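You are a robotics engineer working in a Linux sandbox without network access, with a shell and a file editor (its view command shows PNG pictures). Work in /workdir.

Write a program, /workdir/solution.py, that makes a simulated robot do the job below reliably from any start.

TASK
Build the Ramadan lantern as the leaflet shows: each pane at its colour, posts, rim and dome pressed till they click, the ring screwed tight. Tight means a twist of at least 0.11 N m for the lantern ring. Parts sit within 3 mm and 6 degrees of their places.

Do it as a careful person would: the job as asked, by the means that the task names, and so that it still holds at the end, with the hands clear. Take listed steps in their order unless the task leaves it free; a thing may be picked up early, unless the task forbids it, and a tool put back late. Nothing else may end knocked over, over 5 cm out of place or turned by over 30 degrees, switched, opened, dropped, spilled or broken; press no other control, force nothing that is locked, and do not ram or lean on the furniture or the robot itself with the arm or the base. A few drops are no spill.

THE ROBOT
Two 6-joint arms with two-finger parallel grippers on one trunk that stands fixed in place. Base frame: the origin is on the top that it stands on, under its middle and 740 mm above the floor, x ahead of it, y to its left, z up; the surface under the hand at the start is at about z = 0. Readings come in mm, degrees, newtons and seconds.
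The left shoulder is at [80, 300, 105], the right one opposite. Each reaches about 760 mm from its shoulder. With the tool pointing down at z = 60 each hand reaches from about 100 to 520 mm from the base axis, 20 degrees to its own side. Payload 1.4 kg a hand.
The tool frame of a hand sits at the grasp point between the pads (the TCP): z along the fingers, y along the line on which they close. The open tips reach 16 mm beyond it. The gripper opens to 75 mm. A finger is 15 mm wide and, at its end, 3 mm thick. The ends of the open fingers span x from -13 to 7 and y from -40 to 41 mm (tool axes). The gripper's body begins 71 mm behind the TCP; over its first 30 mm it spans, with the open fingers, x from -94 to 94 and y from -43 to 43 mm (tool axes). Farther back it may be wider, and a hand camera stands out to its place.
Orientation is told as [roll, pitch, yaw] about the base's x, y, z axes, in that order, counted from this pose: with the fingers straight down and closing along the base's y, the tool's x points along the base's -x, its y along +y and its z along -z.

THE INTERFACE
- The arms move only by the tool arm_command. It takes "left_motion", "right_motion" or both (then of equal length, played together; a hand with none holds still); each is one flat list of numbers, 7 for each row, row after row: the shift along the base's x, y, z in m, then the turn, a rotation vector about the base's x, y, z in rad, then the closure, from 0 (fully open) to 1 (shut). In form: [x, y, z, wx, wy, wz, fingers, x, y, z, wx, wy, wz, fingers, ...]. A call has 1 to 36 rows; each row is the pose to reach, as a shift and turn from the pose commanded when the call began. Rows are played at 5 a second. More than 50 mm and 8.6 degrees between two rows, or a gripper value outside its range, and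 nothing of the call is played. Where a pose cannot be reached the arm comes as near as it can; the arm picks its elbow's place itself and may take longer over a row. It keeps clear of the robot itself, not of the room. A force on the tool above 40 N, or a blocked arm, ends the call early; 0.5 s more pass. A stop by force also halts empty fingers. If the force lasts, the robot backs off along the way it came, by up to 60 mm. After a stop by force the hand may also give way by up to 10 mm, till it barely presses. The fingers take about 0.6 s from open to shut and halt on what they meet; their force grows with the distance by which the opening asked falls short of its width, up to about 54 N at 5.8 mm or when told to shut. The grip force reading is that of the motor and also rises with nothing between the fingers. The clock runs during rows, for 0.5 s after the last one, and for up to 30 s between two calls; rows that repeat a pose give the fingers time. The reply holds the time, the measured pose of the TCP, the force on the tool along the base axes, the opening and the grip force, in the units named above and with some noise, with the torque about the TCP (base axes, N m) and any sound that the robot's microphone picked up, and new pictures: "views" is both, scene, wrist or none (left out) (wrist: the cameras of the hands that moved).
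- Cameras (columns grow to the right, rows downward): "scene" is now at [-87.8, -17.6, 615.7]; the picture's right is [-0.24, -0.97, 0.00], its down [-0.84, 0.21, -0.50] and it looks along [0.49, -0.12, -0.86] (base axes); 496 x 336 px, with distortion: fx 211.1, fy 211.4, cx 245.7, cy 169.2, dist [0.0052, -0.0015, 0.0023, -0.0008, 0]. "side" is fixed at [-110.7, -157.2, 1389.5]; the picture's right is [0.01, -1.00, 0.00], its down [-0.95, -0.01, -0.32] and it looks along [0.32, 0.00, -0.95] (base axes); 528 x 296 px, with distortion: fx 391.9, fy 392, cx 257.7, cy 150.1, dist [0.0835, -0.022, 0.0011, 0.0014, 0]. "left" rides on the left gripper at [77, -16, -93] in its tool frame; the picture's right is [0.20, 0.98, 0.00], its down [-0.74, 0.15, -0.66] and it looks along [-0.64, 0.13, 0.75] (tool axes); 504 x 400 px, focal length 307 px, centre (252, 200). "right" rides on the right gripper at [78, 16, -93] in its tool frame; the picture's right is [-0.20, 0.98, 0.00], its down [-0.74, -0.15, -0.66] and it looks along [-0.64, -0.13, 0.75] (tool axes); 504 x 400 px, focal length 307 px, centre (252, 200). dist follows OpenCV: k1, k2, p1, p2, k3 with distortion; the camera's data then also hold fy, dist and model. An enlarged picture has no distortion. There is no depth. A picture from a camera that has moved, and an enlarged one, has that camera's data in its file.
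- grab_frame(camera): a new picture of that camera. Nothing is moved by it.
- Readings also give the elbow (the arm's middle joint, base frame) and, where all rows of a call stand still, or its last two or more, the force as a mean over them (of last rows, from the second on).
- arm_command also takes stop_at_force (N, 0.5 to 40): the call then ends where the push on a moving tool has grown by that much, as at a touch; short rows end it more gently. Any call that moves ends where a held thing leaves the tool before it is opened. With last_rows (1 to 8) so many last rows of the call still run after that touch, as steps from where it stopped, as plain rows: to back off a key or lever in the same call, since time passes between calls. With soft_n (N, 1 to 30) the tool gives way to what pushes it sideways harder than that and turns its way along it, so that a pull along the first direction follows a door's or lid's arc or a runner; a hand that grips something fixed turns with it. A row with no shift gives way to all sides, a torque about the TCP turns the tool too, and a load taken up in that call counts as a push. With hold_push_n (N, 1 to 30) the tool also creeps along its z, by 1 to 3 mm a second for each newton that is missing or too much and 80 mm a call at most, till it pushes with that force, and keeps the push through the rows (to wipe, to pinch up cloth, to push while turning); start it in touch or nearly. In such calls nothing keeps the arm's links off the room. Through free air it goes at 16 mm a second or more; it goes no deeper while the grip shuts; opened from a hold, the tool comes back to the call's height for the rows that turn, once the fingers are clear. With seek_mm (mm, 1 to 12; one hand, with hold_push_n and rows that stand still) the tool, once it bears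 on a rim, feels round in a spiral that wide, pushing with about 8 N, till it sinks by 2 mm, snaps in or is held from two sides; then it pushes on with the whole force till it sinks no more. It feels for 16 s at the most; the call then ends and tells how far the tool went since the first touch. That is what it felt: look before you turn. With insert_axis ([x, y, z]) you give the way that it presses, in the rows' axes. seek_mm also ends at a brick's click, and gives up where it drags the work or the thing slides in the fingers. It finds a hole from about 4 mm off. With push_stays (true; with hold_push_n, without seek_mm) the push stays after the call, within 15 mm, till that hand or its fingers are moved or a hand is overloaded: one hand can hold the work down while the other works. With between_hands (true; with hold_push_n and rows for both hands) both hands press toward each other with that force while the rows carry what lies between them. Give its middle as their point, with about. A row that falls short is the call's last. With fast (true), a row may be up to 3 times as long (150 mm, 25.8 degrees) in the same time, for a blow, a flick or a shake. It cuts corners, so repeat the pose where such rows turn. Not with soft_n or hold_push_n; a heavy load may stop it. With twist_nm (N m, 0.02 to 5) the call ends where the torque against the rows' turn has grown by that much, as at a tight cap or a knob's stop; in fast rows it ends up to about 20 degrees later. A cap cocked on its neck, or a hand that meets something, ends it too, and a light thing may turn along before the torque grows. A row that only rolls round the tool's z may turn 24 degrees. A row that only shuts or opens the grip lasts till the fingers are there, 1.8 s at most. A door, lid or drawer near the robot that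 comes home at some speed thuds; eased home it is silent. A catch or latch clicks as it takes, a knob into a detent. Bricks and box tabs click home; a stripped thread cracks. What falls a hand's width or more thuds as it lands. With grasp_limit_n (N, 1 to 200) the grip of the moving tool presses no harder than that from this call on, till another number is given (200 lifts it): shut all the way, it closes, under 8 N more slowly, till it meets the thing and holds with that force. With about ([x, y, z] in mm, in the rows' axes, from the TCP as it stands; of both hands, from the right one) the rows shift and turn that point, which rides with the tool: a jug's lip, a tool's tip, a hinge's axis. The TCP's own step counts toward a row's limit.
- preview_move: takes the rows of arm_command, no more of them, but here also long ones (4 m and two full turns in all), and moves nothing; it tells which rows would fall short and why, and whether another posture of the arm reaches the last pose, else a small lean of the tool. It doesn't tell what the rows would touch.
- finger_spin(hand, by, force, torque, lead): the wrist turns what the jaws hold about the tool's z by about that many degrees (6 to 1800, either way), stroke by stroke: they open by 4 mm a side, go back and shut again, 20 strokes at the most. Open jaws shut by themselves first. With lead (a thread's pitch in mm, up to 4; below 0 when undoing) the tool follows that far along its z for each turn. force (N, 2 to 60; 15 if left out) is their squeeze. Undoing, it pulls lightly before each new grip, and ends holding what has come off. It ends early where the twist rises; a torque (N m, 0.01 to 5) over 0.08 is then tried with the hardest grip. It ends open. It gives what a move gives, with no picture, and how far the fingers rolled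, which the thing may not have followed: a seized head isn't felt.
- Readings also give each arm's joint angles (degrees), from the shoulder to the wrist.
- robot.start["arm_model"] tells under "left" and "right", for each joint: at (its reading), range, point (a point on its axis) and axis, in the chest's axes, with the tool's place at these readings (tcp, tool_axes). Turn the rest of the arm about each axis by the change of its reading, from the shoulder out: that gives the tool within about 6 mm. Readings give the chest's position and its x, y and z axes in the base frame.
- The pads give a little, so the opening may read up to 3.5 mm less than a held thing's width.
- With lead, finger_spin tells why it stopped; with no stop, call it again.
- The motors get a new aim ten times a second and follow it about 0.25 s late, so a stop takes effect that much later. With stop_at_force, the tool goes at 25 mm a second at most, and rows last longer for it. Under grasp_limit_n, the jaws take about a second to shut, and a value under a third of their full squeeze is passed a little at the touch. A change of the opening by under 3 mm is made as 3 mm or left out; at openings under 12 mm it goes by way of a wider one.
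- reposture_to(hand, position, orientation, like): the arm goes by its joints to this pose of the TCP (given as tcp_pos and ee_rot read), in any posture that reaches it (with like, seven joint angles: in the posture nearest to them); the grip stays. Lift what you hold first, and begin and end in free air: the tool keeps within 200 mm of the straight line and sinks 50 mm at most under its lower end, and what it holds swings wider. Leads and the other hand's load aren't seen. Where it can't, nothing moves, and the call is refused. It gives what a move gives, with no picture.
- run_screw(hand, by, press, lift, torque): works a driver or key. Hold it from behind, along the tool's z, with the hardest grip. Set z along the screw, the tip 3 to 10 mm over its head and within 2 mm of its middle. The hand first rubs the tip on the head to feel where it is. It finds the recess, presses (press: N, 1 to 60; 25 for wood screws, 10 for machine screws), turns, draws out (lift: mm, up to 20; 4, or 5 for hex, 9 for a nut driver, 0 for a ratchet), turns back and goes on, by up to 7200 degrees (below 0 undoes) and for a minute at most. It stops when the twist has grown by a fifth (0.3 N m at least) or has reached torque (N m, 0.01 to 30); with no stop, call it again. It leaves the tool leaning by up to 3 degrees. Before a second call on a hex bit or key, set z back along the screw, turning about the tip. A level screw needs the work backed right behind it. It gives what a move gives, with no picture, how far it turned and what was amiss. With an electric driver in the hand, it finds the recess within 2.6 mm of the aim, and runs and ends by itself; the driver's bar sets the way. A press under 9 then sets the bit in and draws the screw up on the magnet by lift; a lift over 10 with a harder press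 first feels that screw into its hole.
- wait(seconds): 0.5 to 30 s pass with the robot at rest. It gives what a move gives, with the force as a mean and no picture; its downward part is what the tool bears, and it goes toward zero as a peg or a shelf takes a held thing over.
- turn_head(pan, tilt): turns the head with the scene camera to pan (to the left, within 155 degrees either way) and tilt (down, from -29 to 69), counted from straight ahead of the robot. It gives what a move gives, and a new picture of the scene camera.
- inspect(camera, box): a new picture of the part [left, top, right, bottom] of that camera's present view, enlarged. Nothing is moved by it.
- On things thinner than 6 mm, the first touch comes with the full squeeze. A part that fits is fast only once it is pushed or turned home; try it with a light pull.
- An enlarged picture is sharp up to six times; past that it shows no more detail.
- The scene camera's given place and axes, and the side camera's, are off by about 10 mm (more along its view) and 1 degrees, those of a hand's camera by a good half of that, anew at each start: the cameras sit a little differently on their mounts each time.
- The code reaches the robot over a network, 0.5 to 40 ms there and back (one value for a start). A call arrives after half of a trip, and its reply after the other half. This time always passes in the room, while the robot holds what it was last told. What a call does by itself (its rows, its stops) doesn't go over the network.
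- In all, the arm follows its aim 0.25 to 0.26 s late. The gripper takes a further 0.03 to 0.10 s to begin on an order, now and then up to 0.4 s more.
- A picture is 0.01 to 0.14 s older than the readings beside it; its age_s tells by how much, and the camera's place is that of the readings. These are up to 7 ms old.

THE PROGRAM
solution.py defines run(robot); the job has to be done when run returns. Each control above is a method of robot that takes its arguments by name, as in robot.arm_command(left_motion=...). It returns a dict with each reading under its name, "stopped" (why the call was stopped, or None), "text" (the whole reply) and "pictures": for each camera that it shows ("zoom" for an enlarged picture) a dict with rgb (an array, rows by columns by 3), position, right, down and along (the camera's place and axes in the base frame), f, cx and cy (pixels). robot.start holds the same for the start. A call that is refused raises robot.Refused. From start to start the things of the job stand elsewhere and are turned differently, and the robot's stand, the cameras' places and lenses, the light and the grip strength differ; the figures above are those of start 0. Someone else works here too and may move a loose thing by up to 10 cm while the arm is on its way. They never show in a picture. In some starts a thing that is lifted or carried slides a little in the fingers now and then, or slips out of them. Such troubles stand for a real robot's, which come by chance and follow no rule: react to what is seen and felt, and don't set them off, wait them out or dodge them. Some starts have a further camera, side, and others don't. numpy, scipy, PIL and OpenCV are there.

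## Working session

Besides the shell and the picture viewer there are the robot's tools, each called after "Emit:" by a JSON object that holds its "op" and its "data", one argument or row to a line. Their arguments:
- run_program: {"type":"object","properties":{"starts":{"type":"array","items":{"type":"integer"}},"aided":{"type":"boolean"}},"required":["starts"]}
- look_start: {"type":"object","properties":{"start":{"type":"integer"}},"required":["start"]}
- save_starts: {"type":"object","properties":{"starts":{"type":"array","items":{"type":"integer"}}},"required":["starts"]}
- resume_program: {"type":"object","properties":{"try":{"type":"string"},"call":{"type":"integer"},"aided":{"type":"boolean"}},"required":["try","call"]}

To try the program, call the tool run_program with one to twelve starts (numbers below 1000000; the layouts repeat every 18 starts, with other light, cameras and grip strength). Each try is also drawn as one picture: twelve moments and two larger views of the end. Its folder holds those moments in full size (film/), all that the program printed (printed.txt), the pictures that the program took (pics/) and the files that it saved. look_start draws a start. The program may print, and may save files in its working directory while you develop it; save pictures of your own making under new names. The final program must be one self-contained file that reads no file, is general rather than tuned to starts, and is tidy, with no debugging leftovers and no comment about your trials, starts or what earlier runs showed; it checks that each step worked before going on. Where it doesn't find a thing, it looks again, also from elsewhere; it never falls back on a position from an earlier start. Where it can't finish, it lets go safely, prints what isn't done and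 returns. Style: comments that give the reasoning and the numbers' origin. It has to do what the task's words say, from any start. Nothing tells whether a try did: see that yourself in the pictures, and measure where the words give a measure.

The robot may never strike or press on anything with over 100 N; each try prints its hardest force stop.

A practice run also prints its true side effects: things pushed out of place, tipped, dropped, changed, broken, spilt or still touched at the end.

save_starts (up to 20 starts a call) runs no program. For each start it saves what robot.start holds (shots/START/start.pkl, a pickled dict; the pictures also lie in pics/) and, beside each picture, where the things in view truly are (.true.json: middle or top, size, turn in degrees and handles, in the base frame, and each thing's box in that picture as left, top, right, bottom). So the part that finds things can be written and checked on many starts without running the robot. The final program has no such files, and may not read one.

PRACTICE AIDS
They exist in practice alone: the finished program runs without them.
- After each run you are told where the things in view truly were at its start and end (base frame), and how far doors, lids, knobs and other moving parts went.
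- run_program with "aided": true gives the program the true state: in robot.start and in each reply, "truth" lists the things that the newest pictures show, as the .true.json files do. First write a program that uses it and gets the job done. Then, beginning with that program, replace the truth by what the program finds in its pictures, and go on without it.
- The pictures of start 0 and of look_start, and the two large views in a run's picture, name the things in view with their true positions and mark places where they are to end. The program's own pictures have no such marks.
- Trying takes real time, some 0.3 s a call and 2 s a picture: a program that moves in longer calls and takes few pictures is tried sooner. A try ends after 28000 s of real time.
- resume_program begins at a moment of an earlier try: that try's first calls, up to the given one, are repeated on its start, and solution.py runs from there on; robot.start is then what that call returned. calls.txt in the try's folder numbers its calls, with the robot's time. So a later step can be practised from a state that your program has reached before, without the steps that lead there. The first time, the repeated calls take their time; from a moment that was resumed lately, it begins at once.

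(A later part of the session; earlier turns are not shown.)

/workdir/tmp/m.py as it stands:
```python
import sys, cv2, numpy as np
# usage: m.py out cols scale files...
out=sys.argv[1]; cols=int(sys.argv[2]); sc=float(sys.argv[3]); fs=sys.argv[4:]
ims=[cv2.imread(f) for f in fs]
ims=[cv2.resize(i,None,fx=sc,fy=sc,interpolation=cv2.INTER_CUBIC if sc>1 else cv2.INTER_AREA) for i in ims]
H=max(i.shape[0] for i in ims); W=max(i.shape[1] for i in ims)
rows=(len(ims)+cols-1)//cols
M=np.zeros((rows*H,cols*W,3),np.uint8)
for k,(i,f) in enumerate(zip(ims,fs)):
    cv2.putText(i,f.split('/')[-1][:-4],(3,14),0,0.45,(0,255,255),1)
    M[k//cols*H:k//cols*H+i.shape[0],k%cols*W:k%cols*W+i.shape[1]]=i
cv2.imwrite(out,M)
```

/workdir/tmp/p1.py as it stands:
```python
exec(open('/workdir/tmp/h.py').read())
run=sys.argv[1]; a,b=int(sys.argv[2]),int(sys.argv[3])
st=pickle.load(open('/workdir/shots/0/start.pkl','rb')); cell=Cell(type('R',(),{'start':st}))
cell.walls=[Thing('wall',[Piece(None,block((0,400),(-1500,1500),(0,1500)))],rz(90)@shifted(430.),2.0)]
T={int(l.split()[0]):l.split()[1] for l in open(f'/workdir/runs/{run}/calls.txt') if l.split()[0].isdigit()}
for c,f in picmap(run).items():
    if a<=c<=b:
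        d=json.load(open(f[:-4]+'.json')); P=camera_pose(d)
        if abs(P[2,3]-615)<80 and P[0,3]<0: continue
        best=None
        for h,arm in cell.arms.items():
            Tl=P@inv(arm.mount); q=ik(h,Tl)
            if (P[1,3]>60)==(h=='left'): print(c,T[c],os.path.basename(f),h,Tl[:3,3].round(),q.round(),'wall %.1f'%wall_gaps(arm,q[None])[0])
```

```bash
cd /workdir; python3 - <<'E'
import glob,re,collections
rows=[]
for d in sorted(glob.glob('runs/05[1379]_*')+glob.glob('runs/06[01]_*')):
    L=open(d+'/log.txt').read().split('\n')
    cur=None;k=0
    for l in L:
        if '=====' in l:
            if cur: rows.append(cur)
            cur=None
            if 'set_part post' in l:
                if l.split()[4]=='0': k+=1
                cur=dict(d=d[5:],k=k,head=l,peck=0,rub=0,press=0,sw=[],tr='')
            elif 'post rack' in l and rows and rows[-1]['d']==d[5:]: cur=rows.pop()
        elif cur:
            w=l.split()
            if len(w)<2: continue
            if w[1] in('peck','rub','press'): cur[w[1]]+=1
            if w[1]=='grasp' and w[2]=='post': cur['hand']=w[3]
            if w[1]=='TROUBLE': cur['tr']=' '.join(w[3:12])
    if cur: rows.append(cur)
print(len(rows)); print(collections.Counter((r['peck'],r['rub']) for r in rows))
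print(collections.Counter((r['k'],r.get('hand')) for r in rows))
for r in rows:
    if r['peck']>1 or r['rub']>1 or r['tr']: print(r['d'],r['k'],r['head'],r['peck'],r['rub'],r['press'],r.get('hand'),r['tr'])
E
```

```text
445
Counter({(1, 0): 301, (1, 1): 46, (1, 2): 31, (0, 0): 25, (2, 2): 19, (2, 3): 5, (2, 4): 4, (3, 2): 3, (5, 6): 2, (3, 4): 1, (5, 7): 1, (3, 3): 1, (5, 2): 1, (5, 0): 1, (3, 5): 1, (4, 6): 1, (2, 0): 1, (5, 3): 1})
Counter({(6, 'left'): 69, (1, 'right'): 67, (2, 'right'): 67, (3, 'right'): 66, (5, 'left'): 45, (4, 'left'): 39, (4, 'right'): 33, (5, 'right'): 26, (1, None): 8, (2, None): 7, (3, 'left'): 6, (1, 'left'): 4, (6, 'right'): 3, (2, 'left'): 3, (4, None): 1, (5, None): 1})
051_start1027 2 c428 ===== set_part post 0 654.50  2 2 2 right 
051_start1028 2 c446 ===== set_part post 0 680.90  3 4 2 right 
051_start1028 3 c508 ===== set_part post 0 761.30  1 2 2 right 
051_start1030 4 c539 ===== set_part post 0 773.10  1 2 6 left 
051_start1031 2 c457 ===== set_part post 0 708.60  1 2 2 right 
051_start1032 4 c517 ===== set_part post 0 791.10  5 6 11 left the post finds no way into its place pecks:1869
051_start1032 4 c638 ===== set_part post 1 941.40  1 2 2 None 
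051_start1033 3 c511 ===== set_part post 0 766.60  2 3 2 right 
051_start1033 6 c657 ===== set_part post 0 954.80  3 2 9 left 
051_start1034 2 c446 ===== set_part post 0 650.90  2 2 2 right 
051_start1034 5 c579 ===== set_part post 0 817.70  1 2 4 left 
051_start1034 6 c622 ===== set_part post 0 881.20  1 2 2 left 
051_start1035 3 c515 ===== set_part post 0 797.60  5 7 3 right 
051_start1036 4 c545 ===== set_part post 0 792.50  0 0 0 left the fingers missed the post take:1626 < grab:1661 <
051_start1036 5 c597 ===== set_part post 0 857.50  0 0 0 left the fingers missed the post take:1626 < grab:1661 <
051_start1037 2 c469 ===== set_part post 0 711.30  1 2 3 right 
053_start1028 4 c502 ===== set_part post 0 735.80  3 2 7 right 
053_start1028 5 c575 ===== set_part post 0 826.80  0 0 0 left the post is not where it was take:1610 <
053_start1037 4 c559 ===== set_part post 0 813.40  1 2 2 left 
053_start1038 2 c482 ===== set_part post 0 709.40  3 3 7 right 
053_start1039 2 c463 ===== set_part post 0 713.80  5 6 5 right the post finds no way into its place pecks:1872
053_start1039 2 c549 ===== set_part post 1 825.90  5 2 14 None the post finds no way into its place pecks:1872
053_start1039 2 c644 ===== set_part post 2 934.40  5 0 13 None the post finds no way into its place pecks:1872
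053_start1039 2 c744 ===== set_part post 3 1037.60  2 4 2 None the right arm cannot follow a straight line there
053_start1039 2 c799 ===== set_part post 4 1103.70  0 0 0 None the right arm cannot reach its goal travel:1001 <
053_start1039 2 c800 ===== set_part post 5 1106.70  0 0 0 None the right arm cannot reach its goal travel:1001 <
053_start1039 2 c806 ===== set_part post 6 1108.90  0 0 0 None the right arm cannot reach its goal travel:1001 <
053_start1039 2 c812 ===== set_part post 7 1111.80  0 0 0 None the right arm cannot reach its goal travel:1001 <
053_start1042 3 c526 ===== set_part post 0 812.00  0 0 0 right the right arm fell short: stopped in row 6
053_start1042 6 c657 ===== set_part post 0 975.00  0 0 0 left the left arm fell short: stopped in row 6
053_start1044 3 c481 ===== set_part post 0 768.10  2 2 1 right 
053_start1044 6 c603 ===== set_part post 0 918.10  2 2 2 left 
053_start1045 2 c469 ===== set_part post 0 706.40  1 2 1 right 
053_start1047 2 c397 ===== set_part post 0 600.80  1 2 2 left 
053_start1049 3 c475 ===== set_part post 0 718.80  1 2 2 right 
057_start1048 4 c532 ===== set_part post 0 779.50  1 2 3 left 
057_start1048 6 c605 ===== set_part post 0 878.90  2 2 2 left 
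057_start1051 3 c486 ===== set_part post 0 742.60  1 2 2 right 
057_start1052 2 c451 ===== set_part post 0 643.10  3 5 4 right 
057_start1053 5 c594 ===== set_part post 0 907.20  1 2 2 right 
057_start1054 2 c473 ===== set_part post 0 725.80  2 3 2 right 
057_start1055 2 c464 ===== set_part post 0 705.50  1 2 2 right 
057_start1056 1 c408 ===== set_part post 0 605.90  4 6 2 right 
057_start1056 2 c507 ===== set_part post 0 764.00  1 2 2 right 
057_start1056 6 c661 ===== set_part post 0 961.50  2 2 3 left 
057_start1057 3 c486 ===== set_part post 0 750.20  1 2 1 left 
057_start1057 6 c593 ===== set_part post 0 900.70  2 2 2 left 
057_start1059 4 c549 ===== set_part post 0 836.50  1 2 3 left 
059_start1050 1 c394 ===== set_part post 0 611.20  1 2 3 right 
059_start1060 1 c449 ===== set_part post 0 659.10  2 2 2 right 
059_start1060 3 c557 ===== set_part post 0 808.20  2 2 1 right 
059_start1065 1 c341 ===== set_part post 0 485.20  2 2 2 left 
059_start1066 3 c484 ===== set_part post 0 713.20  2 2 2 right 
059_start1066 6 c611 ===== set_part post 0 863.70  2 4 2 left 
059_start1069 3 c525 ===== set_part post 0 777.10  2 2 2 right 
059_start1070 5 c557 ===== set_part post 0 773.10  2 2 2 left 
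060_start1074 1 c463 ===== set_part post 0 649.70  0 0 0 right the post is not seen in the hand see_held:1830
060_start1075 1 c387 ===== set_part post 0 611.80  0 0 0 left the fingers missed the post take:1632 < grab:1668 <
060_start1075 1 c406 ===== set_part post 1 653.30  0 0 0 None the right arm finds no free way route:837 <
060_start1075 1 c407 ===== set_part post 2 659.40  0 0 0 None the right arm finds no free way route:837 <
060_start1075 1 c407 ===== set_part post 3 659.40  0 0 0 None the right arm finds no free way route:837 <
060_start1075 1 c407 ===== set_part post 4 659.40  0 0 0 None the right arm finds no free way route:837 <
060_start1075 1 c407 ===== set_part post 5 659.40  0 0 0 None the right arm finds no free way route:837 <
060_start1075 1 c407 ===== set_part post 6 659.40  0 0 0 None the right arm finds no free way route:837 <
060_start1075 1 c407 ===== set_part post 7 659.40  0 0 0 None the right arm finds no free way route:837 <
060_start1076 1 c481 ===== set_part post 0 733.70  2 4 3 right 
060_start1076 4 c632 ===== set_part post 0 949.90  3 2 4 right 
060_start1076 5 c711 ===== set_part post 0 1061.80  0 0 0 right the right arm cannot follow a straight line there
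060_start1076 6 c751 ===== set_part post 0 1107.40  0 0 0 right the right arm cannot follow a straight line there
060_start1077 1 c409 ===== set_part post 0 604.10  1 2 3 right 
060_start1077 3 c493 ===== set_part post 0 735.40  0 0 0 right the right arm fell short: stopped in row 7
060_start1078 4 c546 ===== set_part post 0 816.20  2 2 2 right 
060_start1079 6 c578 ===== set_part post 0 843.30  1 2 4 left the left arm fell short: stopped in row 3
060_start1081 3 c476 ===== set_part post 0 706.80  0 0 0 right the right arm fell short: stopped in row 7
060_start1081 6 c605 ===== set_part post 0 861.20  2 2 2 left 
060_start1082 2 c494 ===== set_part post 0 747.70  1 2 2 right 
060_start1082 3 c544 ===== set_part post 0 806.70  2 2 1 right 
060_start1083 1 c382 ===== set_part post 0 552.00  2 4 2 left 
061_start1084 2 c454 ===== set_part post 0 671.80  2 2 3 right 
061_start1084 3 c509 ===== set_part post 0 738.20  1 2 2 right 
061_start1085 3 c473 ===== set_part post 0 696.00  2 2 1 right 
061_start1085 4 c526 ===== set_part post 0 759.50  0 0 0 right the fingers missed the post take:1659 < grab:1695 <
061_start1085 4 c542 ===== set_part post 1 777.10  2 3 2 right 
061_start1086 3 c517 ===== set_part post 0 729.30  2 3 2 right 
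061_start1088 5 c562 ===== set_part post 0 765.40  1 2 4 left 
061_start1090 2 c525 ===== set_part post 0 790.90  2 2 2 right 
061_start1090 4 c606 ===== set_part post 0 900.60  1 2 2 left 
061_start1090 5 c641 ===== set_part post 0 947.90  1 2 2 left 
061_start1090 6 c678 ===== set_part post 0 999.20  1 2 2 left 
061_start1091 4 c515 ===== set_part post 0 754.60  0 0 0 left the left arm fell short: stopped in row 6
061_start1093 1 c440 ===== set_part post 0 660.50  1 2 2 right 
061_start1093 2 c493 ===== set_part post 0 743.40  2 0 4 right 
061_start1093 5 c632 ===== set_part post 0 916.00  1 2 3 left 
061_start1095 1 c452 ===== set_part post 0 676.90  5 3 14 right 
061_start1095 2 c616 ===== set_part post 0 871.00  1 2 2 right 
061_start1095 4 c686 ===== set_part post 0 969.30  1 2 6 left 
061_start1095 6 c763 ===== set_part post 0 1072.60  2 3 9 left 
```

```bash
cd /workdir; cat runs/063_start1097/printed.txt; echo; cat runs/063_start1102/printed.txt; echo; cat tmp/h.py | head -40; python3 tmp/p1.py 063_start1097 95 260 | cut -c1-110
```

```text
candle: the left arm fell short: stopped in row 4 (left hand): the held thing left the tool; the commanded pose is now the measured one
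candle: the candle is not seen in the hand
candle: the candle is not seen in the hand
candle: the candle is not seen in the hand
dome: the dome is not seen in its place
The lantern is built.

rim: the rim is not where it was
candle: the left arm fell short: stopped in row 3 (left hand): the held thing left the tool; the commanded pose is now the measured one
candle: the candle is not seen in the hand
candle: the candle is not seen in the hand
candle: the candle is not seen in the hand
post: the fingers missed the post
post: the left arm cannot follow a straight line there
ring: the right arm fell short: stopped in row 5 (right hand): the held thing left the tool; the commanded pose is now the measured one
The lantern is built.

import sys,glob,os
src=open('/workdir/tmp/devsol.py').read()
exec(src); DBG['draw']=False
def note(*a,**k): pass
def state(run,pat,k=0):
    cell=Cell(type('R',(),{'start':pickle.load(open('/workdir/shots/0/start.pkl','rb'))})); furnish(cell)
    f=sorted(glob.glob('/workdir/runs/%s/%s.pkl'%(run,pat))); load_state(cell,f[k]); return cell
def whyl(arm,q,opening=None,ignore=()):
    out={}
    for t in arm.cell.obstacles():
        if t not in ignore: out[t.name]=min(out.get(t.name,99),clearance(arm,q,opening,[o for o in arm.cell.obstacles() if o is not t],loaded=False,alone=True)[0])
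    out['self/floor']=clearance(arm,q,opening,arm.cell.obstacles(),loaded=False,alone=True)[0]
    return [(k,round(float(v),1)) for k,v in sorted(out.items(),key=lambda kv:kv[1])[:3]]
import json
def loadpic(f):
    d=json.load(open(f[:-4]+'.json')); d['rgb']=cv2.imread(f)[:,:,::-1].copy(); return d
@functools.lru_cache(None)
def picmap(run):
    calls=[int(l.split()[0]) for l in open(f'/workdir/runs/{run}/calls.txt') if l.split()[3:4]==['inspect']]
    fs=sorted(glob.glob(f'/workdir/runs/{run}/pics/*_zoom.png'),key=lambda f:int(os.path.basename(f).split('_')[0]))
    return dict(zip(calls,fs))
116 186.8 137_zoom.png right [177. -55. 186.] [57. -1. 91. 77. 14.  6.] wall 10.0
118 189.9 140_zoom.png right [156.  62.  69.] [74. 23. 89. 58.  0. -6.] wall 10.0
120 192.2 142_zoom.png right [157.  62.  41.] [75. 25. 92. 53. -1. -6.] wall 10.0
129 213.1 152_zoom.png right [ 186. -516.   60.] [-60.  -3. 122.  51.   0.  -0.] wall 10.0
131 218.6 155_zoom.png right [ 270. -206.  136.] [ 12. -16. 117.  64.  24.  31.] wall 10.0
133 221.9 157_zoom.png right [ 278. -123.   75.] [ 44.  11. 104.  66.   1.  37.] wall 10.0
135 224.1 159_zoom.png right [ 281. -122.   51.] [ 44.  12. 108.  60.   1.  37.] wall 10.0
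149 254.7 175_zoom.png right [184.  10. 147.] [ 73.  22.  73.  83. -13. -12.] wall 10.0
153 264.2 180_zoom.png left [206. 118. 193.] [-39.  -5.  94.  83. -19.  -3.] wall 10.0
155 269.0 182_zoom.png left [277. 188.  77.] [  -2.    9.  116.   81.  -51. -112.] wall 10.0
157 271.7 184_zoom.png left [235. 121.  71.] [-19. -18. 142.  35. -53. -56.] wall 10.0
159 276.7 187_zoom.png right [214. -84. 190.] [45. -1. 91. 79. 19. 14.] wall 10.0
161 280.9 189_zoom.png right [116. -76.  75.] [ 96. -46. 158.  23. -39. -44.] wall 10.0
163 286.8 191_zoom.png right [ 204. -214.  109.] [ -7. -29. 136.  78.  52.  98.] wall 10.0
172 293.8 201_zoom.png left [418. 298. 143.] [  3.  -1. 105.  44. -12. -16.] wall 10.0
174 296.4 203_zoom.png left [403. 302. 147.] [  4.  -5. 108.  44. -12. -16.] wall 10.0
176 298.7 205_zoom.png left [344. 289. 152.] [  3. -11. 110.  57. -15. -21.] wall 10.0
179 312.7 209_zoom.png left [344. 288. 150.] [  3. -11. 110.  57. -15. -21.] wall 10.0
181 316.1 211_zoom.png left [409. 216. 133.] [-20. -14. 127.  18.  18.  12.] wall 10.0
183 320.0 213_zoom.png left [430. 221.  71.] [-19.  -4. 135.   0.  18.  10.] wall 10.0
192 337.4 223_zoom.png left [288. 202. 150.] [-33. -20. 118.  57.  21.  22.] wall 10.0
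194 340.3 225_zoom.png left [400. 268. 158.] [ -5.  -2. 102.  51.   2.  13.] wall 10.0
196 346.3 228_zoom.png left [503. 266.  98.] [ -1.  13. 102.  38.   5.  95.] wall 10.0
198 348.8 230_zoom.png left [511. 266.  70.] [ -1.  17. 103.  34.   6.  96.] wall 10.0
212 371.4 245_zoom.png left [235.  25. 105.] [-46.  18.  90.  69. -24.  -1.] wall 10.0
214 371.7 247_zoom.png right [151. -48. 150.] [ 71. -30. 129.  42. -11. -41.] wall 10.0
215 377.1 248_zoom.png left [234.  25. 105.] [-46.  18.  90.  69. -24.  -1.] wall 10.0
217 377.4 250_zoom.png right [151. -48. 150.] [ 71. -30. 129.  42. -11. -41.] wall 10.0
224 386.9 258_zoom.png left [234.  24. 105.] [-46.  18.  91.  69. -24.  -1.] wall 10.0
226 387.2 260_zoom.png right [151. -48. 149.] [ 71. -30. 129.  42. -11. -41.] wall 10.0
227 392.9 261_zoom.png left [234.  24. 104.] [-46.  19.  91.  69. -24.  -1.] wall 10.0
229 393.3 263_zoom.png right [151. -48. 149.] [ 71. -30. 129.  42. -11. -41.] wall 10.0
236 403.5 270_zoom.png left [235.  25. 104.] [-46.  19.  90.  69. -24.  -2.] wall 10.0
238 403.8 272_zoom.png right [151. -48. 149.] [ 71. -31. 129.  42. -11. -41.] wall 10.0
239 409.4 273_zoom.png left [235.  25. 104.] [-46.  19.  90.  69. -24.  -2.] wall 10.0
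241 409.8 276_zoom.png right [151. -49. 149.] [ 71. -31. 129.  42. -11. -41.] wall 10.0
248 432.9 284_zoom.png left [217. 264. 118.] [ -0. -30. 128.  67. -11.   7.] wall 10.0
```

```bash
cd /workdir/runs/063_start1097/pics; python3 /workdir/tmp/m.py /workdir/tmp/m1097.png 4 0.6 228_zoom.png 230_zoom.png 245_zoom.png 246_zoom.png 247_zoom.png 273_zoom.png 284_zoom.png $(ls | grep zoom.png | awk -F_ '$1+0>284 && $1+0<=304' | head -9); sed -n 198,262p ../calls.txt | tr '\n' ';' | cut -c1-1800
```

```text
198 348.8 s inspect;199 350.6 s arm_command;200 351.8 s arm_command;201 352.8 s arm_command;202 354.0 s arm_command;203 356.2 s arm_command;204 356.2 s inspect;205 356.4 s inspect;206 356.5 s inspect;207 356.7 s inspect;208 356.8 s inspect;209 361.8 s arm_command;210 366.3 s arm_command;211 371.3 s arm_command;212 371.4 s inspect;213 371.5 s inspect;214 371.7 s inspect;215 377.1 s inspect;216 377.3 s inspect;217 377.4 s inspect;218 384.6 s inspect;219 384.8 s inspect;220 384.9 s inspect;221 385.1 s inspect;222 385.2 s inspect;223 386.4 s arm_command;224 386.9 s inspect;225 387.1 s inspect;226 387.2 s inspect;227 392.9 s inspect;228 393.1 s inspect;229 393.3 s inspect;230 401.3 s inspect;231 401.4 s inspect;232 401.6 s inspect;233 401.7 s inspect;234 401.8 s inspect;235 403.1 s arm_command;236 403.5 s inspect;237 403.6 s inspect;238 403.8 s inspect;239 409.4 s inspect;240 409.6 s inspect;241 409.8 s inspect;242 423.3 s arm_command;243 425.1 s arm_command;244 427.0 s arm_command;245 428.0 s arm_command;246 430.3 s arm_command;247 432.8 s arm_command;248 432.9 s inspect;249 436.8 s arm_command;250 441.1 s arm_command;251 441.2 s inspect;252 441.2 s inspect;253 441.3 s inspect;254 441.3 s inspect;255 441.4 s inspect;256 441.4 s inspect;257 441.5 s inspect;258 441.6 s inspect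;259 444.4 s inspect;260 444.6 s inspect;261 444.8 s inspect;262 444.9 s inspect;
```

View /workdir/tmp/m1097.png

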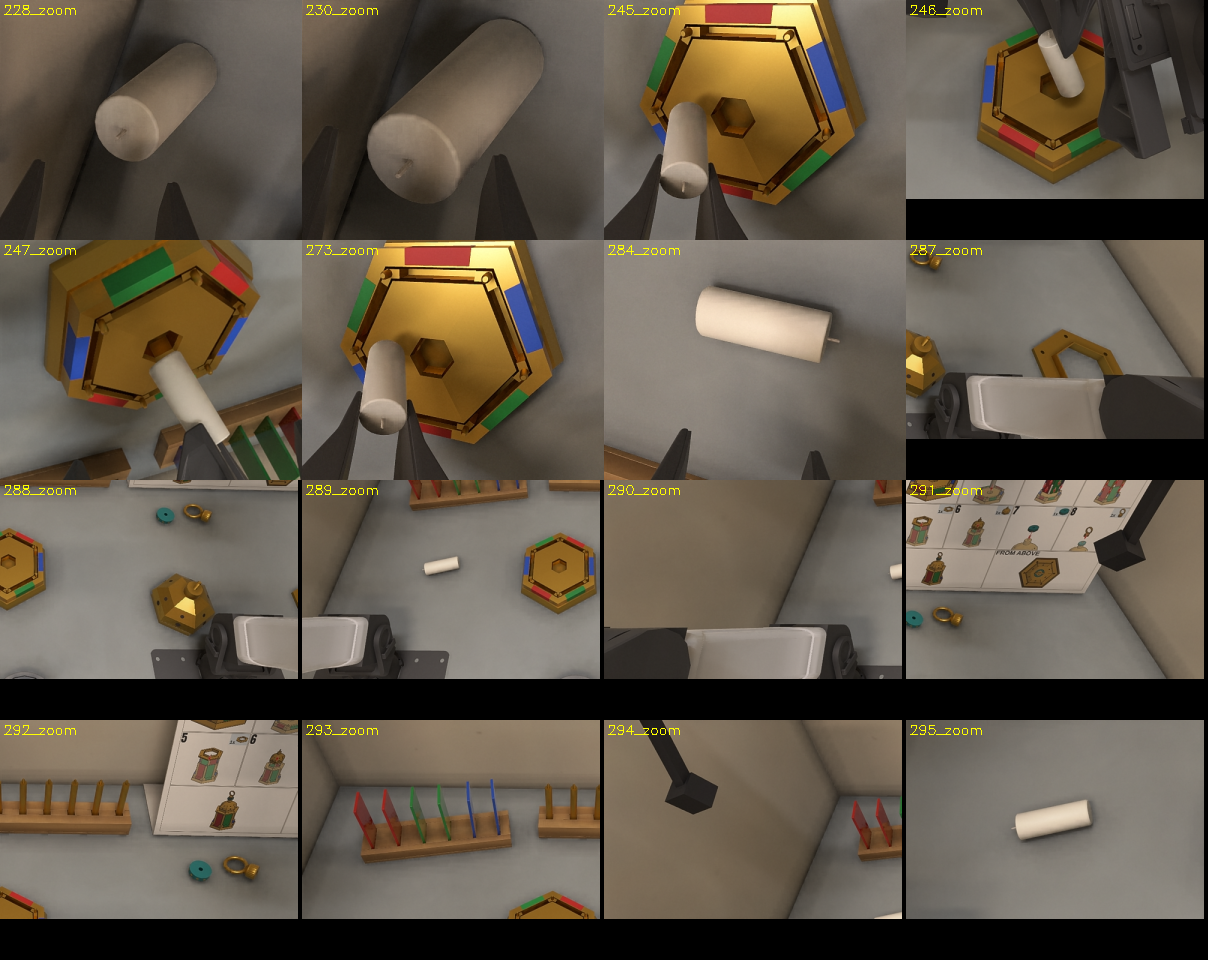

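```bash
cd /workdir; grep -H -B3 -A1 -E "^c[0-9]+ lean" runs/05[1-9]_*/log.txt runs/06[0-2]_*/log.txt | grep -E " lean | closed | lifted " | cut -c6-190 | head -30; python3 tmp/p1.py 063_start1102 150 260 | cut -c1-100 | sed -n 1,22p; cat tmp/sub.py; cat b.sh
```

```text
051_start1012/log.txt-c198 closed 21.00 56.20 
051_start1012/log.txt:c200 lean [(0.81, 69), (0.4, 39), (0.39, 37), (0.43, 40)] [392.1 431.6 16.3 26.4 -0.8 11.2] #76@200
051_start1012/log.txt-c201 lifted 21.00 
051_start1016/log.txt-c162 closed 20.90 57.00 
051_start1016/log.txt:c164 lean [(0.79, 71), (0.77, 69), (0.72, 65), (0.72, 66)] [414.4 448.2 7.5 15.6 -0.9 -3.] #71@164
051_start1016/log.txt-c165 lifted 20.90 
051_start1030/log.txt-c175 closed 21.50 56.20 
051_start1030/log.txt:c177 lean [(0.86, 85), (0.85, 85), (0.37, 38), (0.23, 26)] [392.8 431.8 8.2 25.4 -1.1 -3.9] #71@177
051_start1030/log.txt-c178 lifted 21.50 
051_start1033/log.txt-c159 closed 21.20 58.70 
051_start1033/log.txt:c161 lean [(0.79, 71), (0.41, 40), (0.21, 20), (0.19, 18)] [532.7 124.6 5.5 -25.7 -4 104.9] #69@161
051_start1033/log.txt-c162 lifted 20.80 
051_start1034/log.txt-c168 closed 20.70 57.00 
051_start1034/log.txt:c170 lean [(0.73, 65), (0.74, 66), (0.73, 65), (0.74, 65)] [417.8 447.8 11.8 14.8 -0.6 -2.4] #74@170
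051_start1034/log.txt-c171 lifted 20.70 
051_start1035/log.txt-c181 closed 20.90 50.20 
051_start1035/log.txt:c183 lean [(0.95, 86), (0.95, 86), (0.91, 84), (0.87, 78)] [477.4 376.1 4.1 12 0.3 3.6] #73@183
051_start1035/log.txt-c184 lifted 20.90 
051_start1036/log.txt-c179 closed 20.70 50.10 
051_start1036/log.txt:c181 lean [(0.84, 77), (0.55, 55), (0.28, 29), (0.29, 34)] [525.8 200.5 4.1 25.3 -2.5 -101.4] #76@181
051_start1036/log.txt-c182 lifted 20.70 
053_start1041/log.txt-c178 closed 20.70 56.50 
053_start1041/log.txt:c180 lean [(1.0, 90), (0.56, 50), (0.45, 43), (0.2, 21)] [518.1 365.2 11.4 -25.1 -2.1 92.7] #74@180
053_start1041/log.txt-c181 lifted 20.70 
053_start1043/log.txt-c199 closed 20.80 50.30 
053_start1043/log.txt:c201 lean [(0.95, 92), (0.94, 91), (0.41, 42), (0.2, 23)] [530.4 277.7 4.5 -22.8 -2.6 100.7] #80@201
053_start1043/log.txt-c202 lifted 20.80 
057_start1048/log.txt-c196 closed 20.70 56.20 
057_start1048/log.txt:c198 lean [(0.77, 72), (0.77, 72), (0.37, 37), (0.14, 15)] [390.1 430.4 11.1 27.3 -0.4 10.7] #75@198
057_start1048/log.txt-c199 lifted 20.70 
161 255.8 188_zoom.png right [206. -38. 148.] [63.  8. 90. 74. -5. -7.] wall 10.0
165 264.8 193_zoom.png left [206.  99. 196.] [-40.  -3.  93.  82. -21.   1.] wall 10.0
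167 269.7 195_zoom.png left [261. 185. 126.] [  -7.  -17.  123.   73.  -46. -111.] wall 10.0
169 276.9 197_zoom.png right [163.  23.  77.] [ 86.  31.  82.  86. -42. -88.] wall 10.0
172 287.9 201_zoom.png right [ 212. -110.  184.] [43. -2. 93. 83. 16. 16.] wall 10.0
174 292.3 203_zoom.png right [126. -94.  74.] [ 97. -48. 158.  28. -43. -46.] wall 10.0
176 298.8 206_zoom.png right [ 216. -214.   87.] [ -5. -23. 137.  74.  50. 106.] wall 10.0
185 304.3 215_zoom.png left [349. 360. 166.] [ 5.  4. 91. 73. 11. -5.] wall 10.0
187 308.5 217_zoom.png left [404. 390.  95.] [  5.  12. 100.  51.  17. -14.] wall 10.0
189 310.8 219_zoom.png left [404. 393.  70.] [  6.  14. 104.  46.  17. -15.] wall 10.0
201 325.0 232_zoom.png left [216.   7. 107.] [-71.  13.  95.  63.  21.   7.] wall 10.0
203 325.3 234_zoom.png right [ 215. -214.   87.] [ -6. -22. 138.  74.  50. 106.] wall 10.0
204 330.4 235_zoom.png left [216.   7. 107.] [-71.  14.  95.  63.  21.   7.] wall 10.0
206 330.8 237_zoom.png right [ 215. -214.   87.] [ -6. -22. 138.  74.  50. 106.] wall 10.0
213 339.7 245_zoom.png left [221.   6. 103.] [-70.  14.  94.  62.  20.   6.] wall 10.0
215 340.0 247_zoom.png right [ 216. -214.   87.] [ -6. -22. 138.  74.  50. 106.] wall 10.0
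216 344.9 248_zoom.png left [221.   6. 104.] [-70.  14.  94.  62.  20.   6.] wall 10.0
218 345.1 250_zoom.png right [ 215. -214.   87.] [ -6. -23. 138.  74.  50. 106.] wall 10.0
225 353.9 257_zoom.png left [220.   3. 105.] [-71.  15.  94.  62.  20.   7.] wall 10.0
227 354.1 259_zoom.png right [ 215. -214.   87.] [ -6. -23. 138.  74.  50. 106.] wall 10.0
228 359.1 260_zoom.png left [219.   2. 105.] [-71.  15.  93.  62.  20.   7.] wall 10.0
230 359.4 263_zoom.png right [ 215. -214.   87.] [ -6. -23. 138.  74.  50. 106.] wall 10.0
def sub(f,a,b,n=1):
    f='/workdir/dev/'+f; s=open(f).read(); assert s.count(a)==n,(f,a,s.count(a)); open(f,'w').write(s.replace(a,b))
#!/bin/sh
cd /workdir; ./build.sh geo.py see.py body.py parts.py room.py arm.py cell.py find.py skills.py steps.py dbg.py ${1:+$1.py}
```

```bash
cd /workdir; grep -H -B3 -A1 -E "^c[0-9]+ lean" runs/05[7-9]_*/log.txt runs/06[0-2]_*/log.txt | grep -E " lean | closed | lifted |TEXT" | cut -c6-190 | tail -30; for r in 057_start1048 059_start1050 060_start1075 061_start1090; do grep -c "gently=askew" runs/$r/solution.py; done; cat runs/063_*/printed.txt | grep -c "lantern is built"; for d in runs/063_*; do echo $(basename $d) $(grep -v "is built" $d/printed.txt | cut -c1-60 | tr '\n' '|'); done
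```

```text
059_start1071/log.txt:c186 lean [(0.88, 91), (0.88, 91), (0.78, 72), (0.77, 70)] [477.5 373.7 8.1 12.2 -0.2 1.7] #74@186
059_start1071/log.txt-c187 lifted 20.80 
060_start1072/log.txt-c180 closed 27.40 9.20 
060_start1072/log.txt:c183 lean [(0.57, 53), (0.54, 52), (0.3, 32), (0.28, 30)] [521.2 204.4 5.4 22.5 5.8 -97.3] #78@183
060_start1072/log.txt-c184 lifted 21.00 
060_start1077/log.txt-c182 closed 26.60 11.90 
060_start1077/log.txt:c185 lean [(0.95, 92), (0.95, 93), (0.3, 30), (0.11, 12)] [520.9 365 8.8 -24.5 -2.1 92.1] #75@185
060_start1077/log.txt-c186 lifted 20.90 
060_start1079/log.txt-c198   TEXT ['stopped in row 1 (left hand): the held thing left the tool; the commanded pose is now the measured one'] 
060_start1079/log.txt-c198 closed 21.30 14.70 
060_start1079/log.txt:c201 lean [(0.98, 89), (0.97, 88), (0.38, 37), (0.25, 27)] [530.7 276 9.3 -23.9 -2.1 100.9] #80@201
060_start1079/log.txt-c202 lifted 20.70 
061_start1084/log.txt-c177 closed 25.80 14.00 
061_start1084/log.txt:c180 lean [(0.76, 68), (0.76, 68), (0.37, 35), (0.2, 19)] [389.8 431 14.2 27.6 -1 10.] #72@180
061_start1084/log.txt-c181 lifted 20.90 
061_start1087/log.txt-c158 closed 23.10 14.90 
061_start1087/log.txt:c161 lean [(0.7, 67), (0.67, 64), (0.35, 39), (0.31, 33)] [528.1 119.6 3.8 -19.2 1.1 99.] #68@161
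061_start1087/log.txt-c162 lifted 21.80 
061_start1088/log.txt-c162 closed 21.10 11.80 
061_start1088/log.txt:c165 lean [(0.76, 69), (0.76, 69), (0.74, 68), (0.74, 67)] [412.5 448.3 6.8 14.7 -0 -1.8] #71@165
061_start1088/log.txt-c166 lifted 20.70 
061_start1089/log.txt-c180 closed 21.20 12.50 
061_start1089/log.txt:c183 lean [(0.61, 59), (0.6, 58), (0.9, 81), (0.76, 70)] [479 375.2 4.9 9.9 0.2 2.8] #73@183
061_start1089/log.txt-c184 lifted 20.80 
061_start1090/log.txt-c228 closed 27.20 10.60 
061_start1090/log.txt:c231 lean [(0.69, 60), (0.52, 51), (0.32, 32), (0.19, 21)] [523.9 201 0.7 24.9 -1.7 -100.4] #95@231
061_start1090/log.txt-c232 lifted 21.00 
061_start1095/log.txt-c159 closed 21.10 15.80 
061_start1095/log.txt:c162 lean [(0.88, 82), (0.88, 82), (0.87, 81), (0.7, 65)] [506.6 360.4 6.2 -9.2 -0.3 60.9] #68@162
061_start1095/log.txt-c163 lifted 20.80 
0
1
1
1
11
063_start1096
063_start1097 candle: the left arm fell short: stopped in row 4 (left hand|candle: the candle is not seen in the hand|candle: the candle is not seen in the hand|candle: the candle is not seen in the hand|dome: the dome is not seen in its place|
063_start1098
063_start1099 rim: the rim is not where it was|post: the left arm cannot follow a straight line there|post: the left arm fell short: stopped in row 20 (left hand)|post: the post is nowhere to be seen|post: the post is nowhere to be seen|post: the post is nowhere to be seen|post: the post is nowhere to be seen|post: the post is nowhere to be seen|post: the post is nowhere to be seen|Giving up: no success with the post in 8 tries. Not done: po|
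063_start1100 post: the right arm fell short: stopped in row 6 (right hand|dome: the right arm fell short: stopped in row 4 (right hand|ring: the right arm fell short: stopped in row 4 (right hand|ring: the right arm fell short: stopped in row 3 (right hand|ring: the ring is nowhere to be seen|
063_start1101 post: the fingers missed the post|post: the post is not where it was|post: the post is not where it was|
063_start1102 rim: the rim is not where it was|candle: the left arm fell short: stopped in row 3 (left hand|candle: the candle is not seen in the hand|candle: the candle is not seen in the hand|candle: the candle is not seen in the hand|post: the fingers missed the post|post: the left arm cannot follow a straight line there|ring: the right arm fell short: stopped in row 5 (right hand|
063_start1103
063_start1104
063_start1105 ring: the ring's thread does not catch|ring: the ring's thread does not catch|
063_start1106
063_start1107 base: the base is not at its site|dome: the right arm fell short: stopped in row 7 (right hand|
```

```bash
cd /workdir; python3 tmp/p1.py 063_start1101 380 720 | awk '{print}' | cut -c1-95 | awk '{x=$5; gsub(/\[/,"",x); if (x=="") x=$6; if (x+0>330) print}' | head -40; echo; python3 tmp/p1.py 063_start1102 480 900 | awk '$NF<10' | cut -c1-100 | head -20
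```

```text
399 518.4 438_zoom.png left [368. 220. 166.] [-15.  -4. 100.  60. -10. -46.] wall 10.0
401 527.2 440_zoom.png right [444.  37. 159.] [ 45.  59.  14.  98. -20. -33.] wall 10.0
403 529.6 442_zoom.png right [452.  38. 130.] [ 44.  62.  14.  95. -19. -33.] wall 10.0
436 575.3 477_zoom.png left [443.  79. 158.] [-30.  29.  61.  68.   3.  15.] wall 10.0
438 577.7 479_zoom.png left [450.  79. 128.] [-29.  30.  66.  63.   4.  15.] wall 10.0
470 615.8 512_zoom.png left [443. 119. 156.] [-25.  25.  66.  69.   7.  26.] wall 10.0
472 618.2 514_zoom.png left [450. 118. 127.] [-25.  26.  72.  62.   7.  26.] wall 10.0
480 629.1 523_zoom.png left [368. 114. 170.] [-32.  19.  71.  79.  10.  31.] wall 10.0
482 631.0 525_zoom.png left [385. 115. 193.] [-29.  19.  67.  78.   4.  26.] wall 10.0
615 774.0 662_zoom.png right [370. -80. 258.] [32. 17. 54. 82. 11. 17.] wall 10.0
617 776.8 664_zoom.png right [376. -65. 226.] [34. 17. 63. 74.  9. 15.] wall 10.0
678 854.8 726_zoom.png left [442. 161. 150.] [-20.  15.  84.  55.   0.   6.] wall 10.0
680 857.0 728_zoom.png left [448. 160. 125.] [-19.  17.  86.  52.   0.   5.] wall 10.0
710 890.0 759_zoom.png left [440. 203. 153.] [-14.  11.  87.  55.  -1.   0.] wall 10.0
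712 892.2 761_zoom.png left [450. 199. 127.] [-13.  14.  89.  51.  -3.   0.] wall 10.0
```

```bash
cd /workdir; python3 tmp/p1.py 063_start1101 473 680 | cut -c1-92 | head -42; cd runs/063_start1101/pics;  python3 /workdir/tmp/m.py /workdir/tmp/m1101.png 4 0.6 512_zoom.png 514_zoom.png $(python3 /workdir/tmp/p1.py 063_start1101 473 680 | awk '{print $3}' | head -14)
```

```text
480 629.1 523_zoom.png left [368. 114. 170.] [-32.  19.  71.  79.  10.  31.] wall 10.0
482 631.0 525_zoom.png left [385. 115. 193.] [-29.  19.  67.  78.   4.  26.] wall 10.0
494 642.1 537_zoom.png left [289. 216. 225.] [-11. -11.  92.  79. -13.   4.] wall 10.0
495 642.4 538_zoom.png left [289. 216. 225.] [-11. -11.  92.  79. -13.   4.] wall 10.0
496 642.8 539_zoom.png left [289. 216. 225.] [-11. -11.  92.  79. -13.   4.] wall 10.0
497 643.2 540_zoom.png left [289. 216. 225.] [-11. -11.  92.  79. -13.   4.] wall 10.0
510 650.5 553_zoom.png left [143. 198. 168.] [-33. -33. 118.  83. -10.  16.] wall 3.7
511 650.9 554_zoom.png left [143. 198. 168.] [-33. -33. 118.  83. -10.  16.] wall 3.7
512 651.2 555_zoom.png left [143. 198. 168.] [-33. -32. 118.  83. -10.  16.] wall 3.7
513 651.6 556_zoom.png left [143. 198. 168.] [-33. -32. 118.  83. -10.  16.] wall 3.7
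519 654.5 562_zoom.png left [172. 187. 134.] [-35. -23. 121.  75.  -5.  20.] wall 10.0
521 656.1 564_zoom.png left [173. 188. 136.] [-35. -24. 120.  75.  -4.  20.] wall 10.0
532 664.1 576_zoom.png left [143. 197. 171.] [-33. -34. 118.  82. -10.  16.] wall 1.4
533 664.4 577_zoom.png left [143. 197. 171.] [-33. -34. 118.  82. -10.  16.] wall 1.4
534 664.8 578_zoom.png left [143. 197. 171.] [-33. -34. 118.  82. -10.  16.] wall 1.4
535 665.2 579_zoom.png left [143. 197. 171.] [-33. -34. 118.  82. -10.  16.] wall 1.4
548 673.6 592_zoom.png left [145. 197. 170.] [-33. -33. 117.  82. -10.  15.] wall 4.2
549 673.9 593_zoom.png left [145. 197. 170.] [-33. -33. 117.  82. -10.  15.] wall 4.2
550 674.3 594_zoom.png left [145. 197. 170.] [-33. -33. 117.  82. -10.  15.] wall 4.2
551 674.7 595_zoom.png left [145. 197. 170.] [-33. -33. 117.  82. -10.  15.] wall 4.2
557 677.4 601_zoom.png left [166. 181. 133.] [-38. -23. 121.  75.  -5.  20.] wall 10.0
559 679.4 603_zoom.png left [161. 189. 136.] [-37. -26. 121.  76.  -4.  20.] wall 10.0
561 682.1 605_zoom.png left [199. 178.  55.] [-35. -10. 130.  59.  -1.  25.] wall 10.0
563 684.3 607_zoom.png left [183. 179.  86.] [-35. -16. 127.  66.  -2.  33.] wall 10.0
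581 696.2 626_zoom.png left [192. 119. 126.] [-45.  -3. 108.  74. -11.   2.] wall 10.0
583 698.1 628_zoom.png left [201. 121. 129.] [-44.  -3. 107.  74. -10.   2.] wall 10.0
586 708.8 631_zoom.png left [170.  94.  58.] [ -72.  -12.  131.   59.   -0. -107.] wall 10.0
588 711.5 633_zoom.png left [161.  95.  27.] [ -73.  -10.  136.   52.   -1. -106.] wall 10.0
601 742.3 647_zoom.png left [304. 418.  51.] [ 34.   5. 116.  57.  -1.  55.] wall -104.2
603 745.5 649_zoom.png left [301. 376.  83.] [ 23.  -2. 115.  61.   1.  39.] wall -39.0
605 752.9 651_zoom.png left [303. 393.  53.] [  12.   -5.  126.   57.   -1. -102.] wall 10.0
607 755.5 653_zoom.png left [300. 392.  24.] [  12.   -3.  131.   50.   -1. -102.] wall 10.0
615 774.0 662_zoom.png right [370. -80. 258.] [32. 17. 54. 82. 11. 17.] wall 10.0
617 776.8 664_zoom.png right [376. -65. 226.] [34. 17. 63. 74.  9. 15.] wall 10.0
627 797.5 674_zoom.png right [200. -47. 143.] [ 61. -12. 113.  52.  -1.  -5.] wall 10.0
630 800.0 677_zoom.png right [210. -35. 143.] [ 61.  -6. 107.  54.  -2.  -6.] wall 10.0
634 803.6 681_zoom.png right [212. -33. 143.] [ 60.  -6. 107.  54.  -1.  -6.] wall 10.0
638 806.4 685_zoom.png right [211. -32. 143.] [ 60.  -7. 108.  53.  -1.  -6.] wall 10.0
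645 814.8 693_zoom.png right [214. -35. 133.] [ 60. -10. 115.  46.  -1.  -6.] wall 10.0
652 826.4 700_zoom.png right [214. -26. 145.] [ 60. -10. 112.  47.  -1.  -5.] wall 10.0
654 826.6 702_zoom.png left [ 87.  88. 171.] [-92. -35. 123.  61.  22.  44.] wall -60.9
657 830.7 705_zoom.png right [212. -33. 141.] [ 60. -16. 120.  40.  -2.  -6.] wall 10.0
```

View /workdir/tmp/m1101.png

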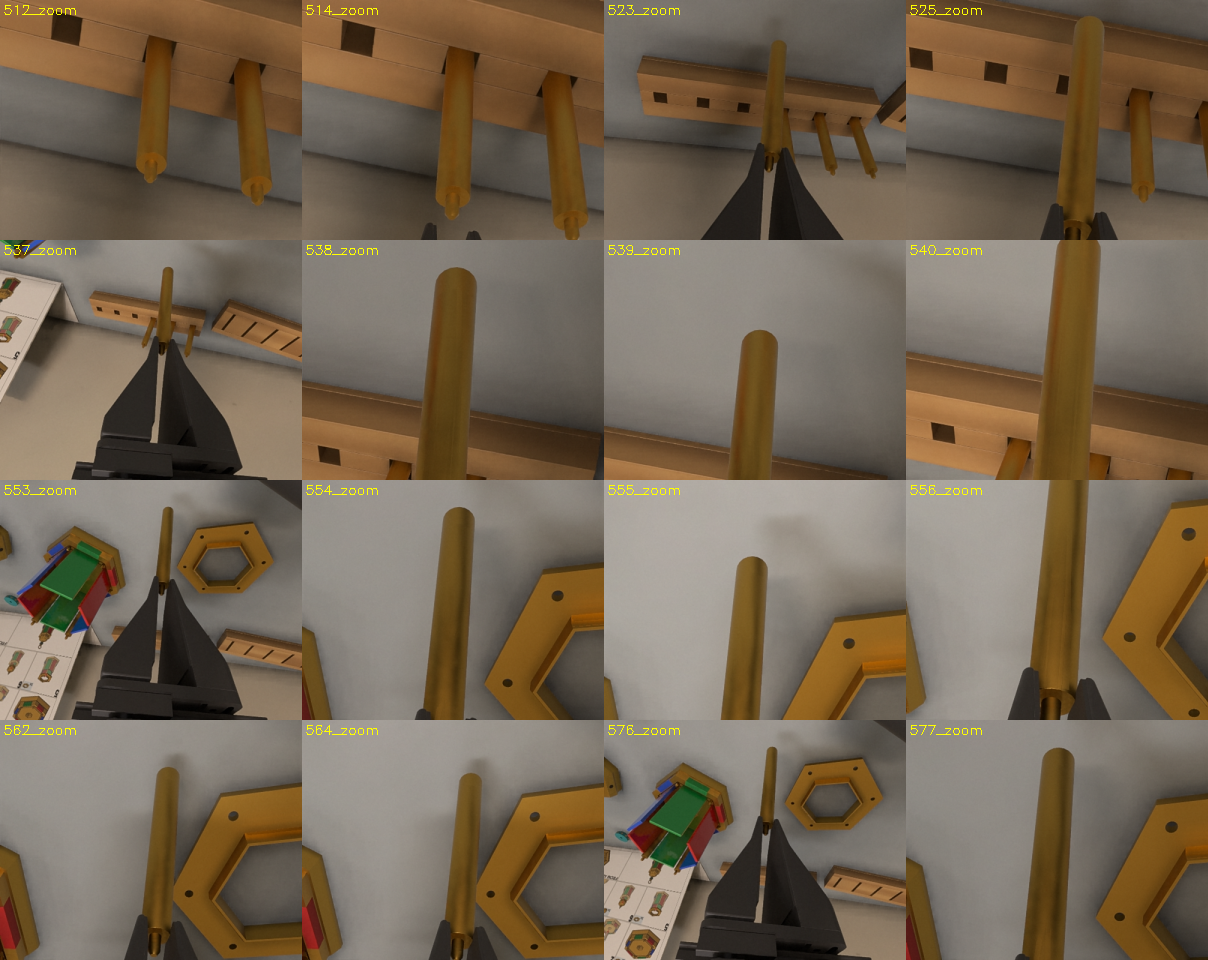

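```bash
cd /workdir; grep -H -B2 -A6 "TROUBLE.*fingers missed" runs/0[3-6]*/log.txt | grep -E "at grasp|closed|TROUBLE|candidate|glance" | cut -c6-150 | tail -42; cat runs/05[1379]_*/log.txt runs/06[01]_*/log.txt | awk '$2=="grasp"{p=$3} $2=="closed" && p=="post"{printf "%d\n",$3+0.5}' | sort -n | uniq -c | tr '\n' ';'
```

```text
039_start46/log.txt:c176 TROUBLE candle the fingers missed the candle take:1506 < grab:1542 < fetch:1984 < set_candle:1994 < set_part:2240 < guar
039_start46/log.txt:c207 TROUBLE candle the fingers missed the candle take:1506 < grab:1542 < fetch:1984 < set_candle:1994 < set_part:2240 < guar
039_start46/log.txt:c238 TROUBLE candle the fingers missed the candle take:1506 < grab:1542 < fetch:1984 < set_candle:1994 < set_part:2240 < guar
041_start64/log.txt-c101 at grasp [-5.5 0.2 8 -0.1 -0.8 0.] 
041_start64/log.txt-c102 closed 0.00 29.80 
041_start64/log.txt:c104 TROUBLE base the fingers missed the base take:1536 < slide:1929 < set_base:2019 < guarded:2437 
041_start65/log.txt-c443 at grasp [-0.18 -0.88 0.1 0.11 0.18 0.19] 
041_start65/log.txt-c444 closed 0.00 40.50 
041_start65/log.txt:c446 TROUBLE post the fingers missed the post take:1536 < grab:1572 < fetch:2030 < set_post:2063 < set_part:2320 < guarded:24
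041_start65/log.txt-c624 closed 0.00 45.70 
041_start65/log.txt:c626 TROUBLE post the fingers missed the post take:1536 < grab:1572 < fetch:2030 < set_post:2063 < set_part:2320 < guarded:24
044_start1012/log.txt-c672 at grasp [1.66 -0.07 0.27 -0.11 1.03 0.51] 
044_start1012/log.txt-c673 closed 0.00 43.30 
044_start1012/log.txt:c675 TROUBLE post the fingers missed the post take:1588 < pass_on:1652 < fetch:2165 < set_post:2202 < set_part:2492 < guard
044_start1012/log.txt-c711 at grasp [1.02 -0.21 -0.5 -0.05 0.45 0.18] 
044_start1012/log.txt-c712 closed 0.00 42.60 
044_start1012/log.txt:c714 TROUBLE post the fingers missed the post take:1588 < pass_on:1652 < fetch:2165 < set_post:2202 < set_part:2492 < guard
044_start1012/log.txt-c750 at grasp [0.45 0.23 -0.73 0.16 0.83 0.05] 
044_start1012/log.txt-c751 closed 0.00 43.20 
044_start1012/log.txt:c753 TROUBLE post the fingers missed the post take:1588 < pass_on:1652 < fetch:2165 < set_post:2202 < set_part:2492 < guard
051_start1036/log.txt-c559 at grasp [2.4 0.5 -1.5 0.1 0.3 0.3] 
051_start1036/log.txt-c560 closed 0.00 34.40 
051_start1036/log.txt:c562 TROUBLE post the fingers missed the post take:1626 < grab:1661 < fetch:2201 < set_post:2240 < set_part:2570 < guarded:
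051_start1036/log.txt-c610 at grasp [2.3 -0.5 -0.8 -0.3 0.7 -0.2] 
051_start1036/log.txt-c611 closed 0.00 38.50 
051_start1036/log.txt:c613 TROUBLE post the fingers missed the post take:1626 < grab:1661 < fetch:2201 < set_post:2240 < set_part:2570 < guarded:
055_start1039/log.txt-c502 at grasp [8 -1.1 2.3 0.1 1.7 0.1] 
055_start1039/log.txt-c503 closed 0.00 45.30 
055_start1039/log.txt:c505 TROUBLE post the fingers missed the post take:1627 < grab:1662 < fetch:2208 < set_post:2247 < set_part:2578 < guarded:
055_start1039/log.txt-c517 candidate post 0.53 0.87 80 
055_start1039/log.txt-c707 at grasp [-2.8 0.3 -1.8 -0.1 -0.5 -0.] 
055_start1039/log.txt-c708 closed 0.00 45.40 
055_start1039/log.txt:c710 TROUBLE post the fingers missed the post take:1627 < grab:1662 < fetch:2208 < set_post:2247 < set_part:2578 < guarded:
055_start1039/log.txt-c722 candidate post 0.49 0.90 90 
060_start1075/log.txt-c403 at grasp [6.3 0.2 3.3 0 0.6 -0.1] 
060_start1075/log.txt-c404 closed 0.00 45.90 
060_start1075/log.txt:c406 TROUBLE post the fingers missed the post take:1632 < grab:1668 < fetch:2216 < set_post:2255 < set_part:2586 < guarded:
060_start1075/log.txt-c407 TROUBLE post the right arm finds no free way route:837 < route:836 < route:836 < travel:1004 < turn_to:1402 < look_ove
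060_start1075/log.txt-c407 TROUBLE post the right arm finds no free way route:837 < route:836 < route:836 < travel:1004 < turn_to:1402 < look_ove
061_start1085/log.txt-c539 at grasp [4.7 0.3 -1.3 0.2 1 -0.5] 
061_start1085/log.txt-c540 closed 0.00 40.60 
061_start1085/log.txt:c542 TROUBLE post the fingers missed the post take:1659 < grab:1695 < fetch:2243 < set_post:2282 < set_part:2613 < guarded:
      4 0;    423 3;     58 10;
```

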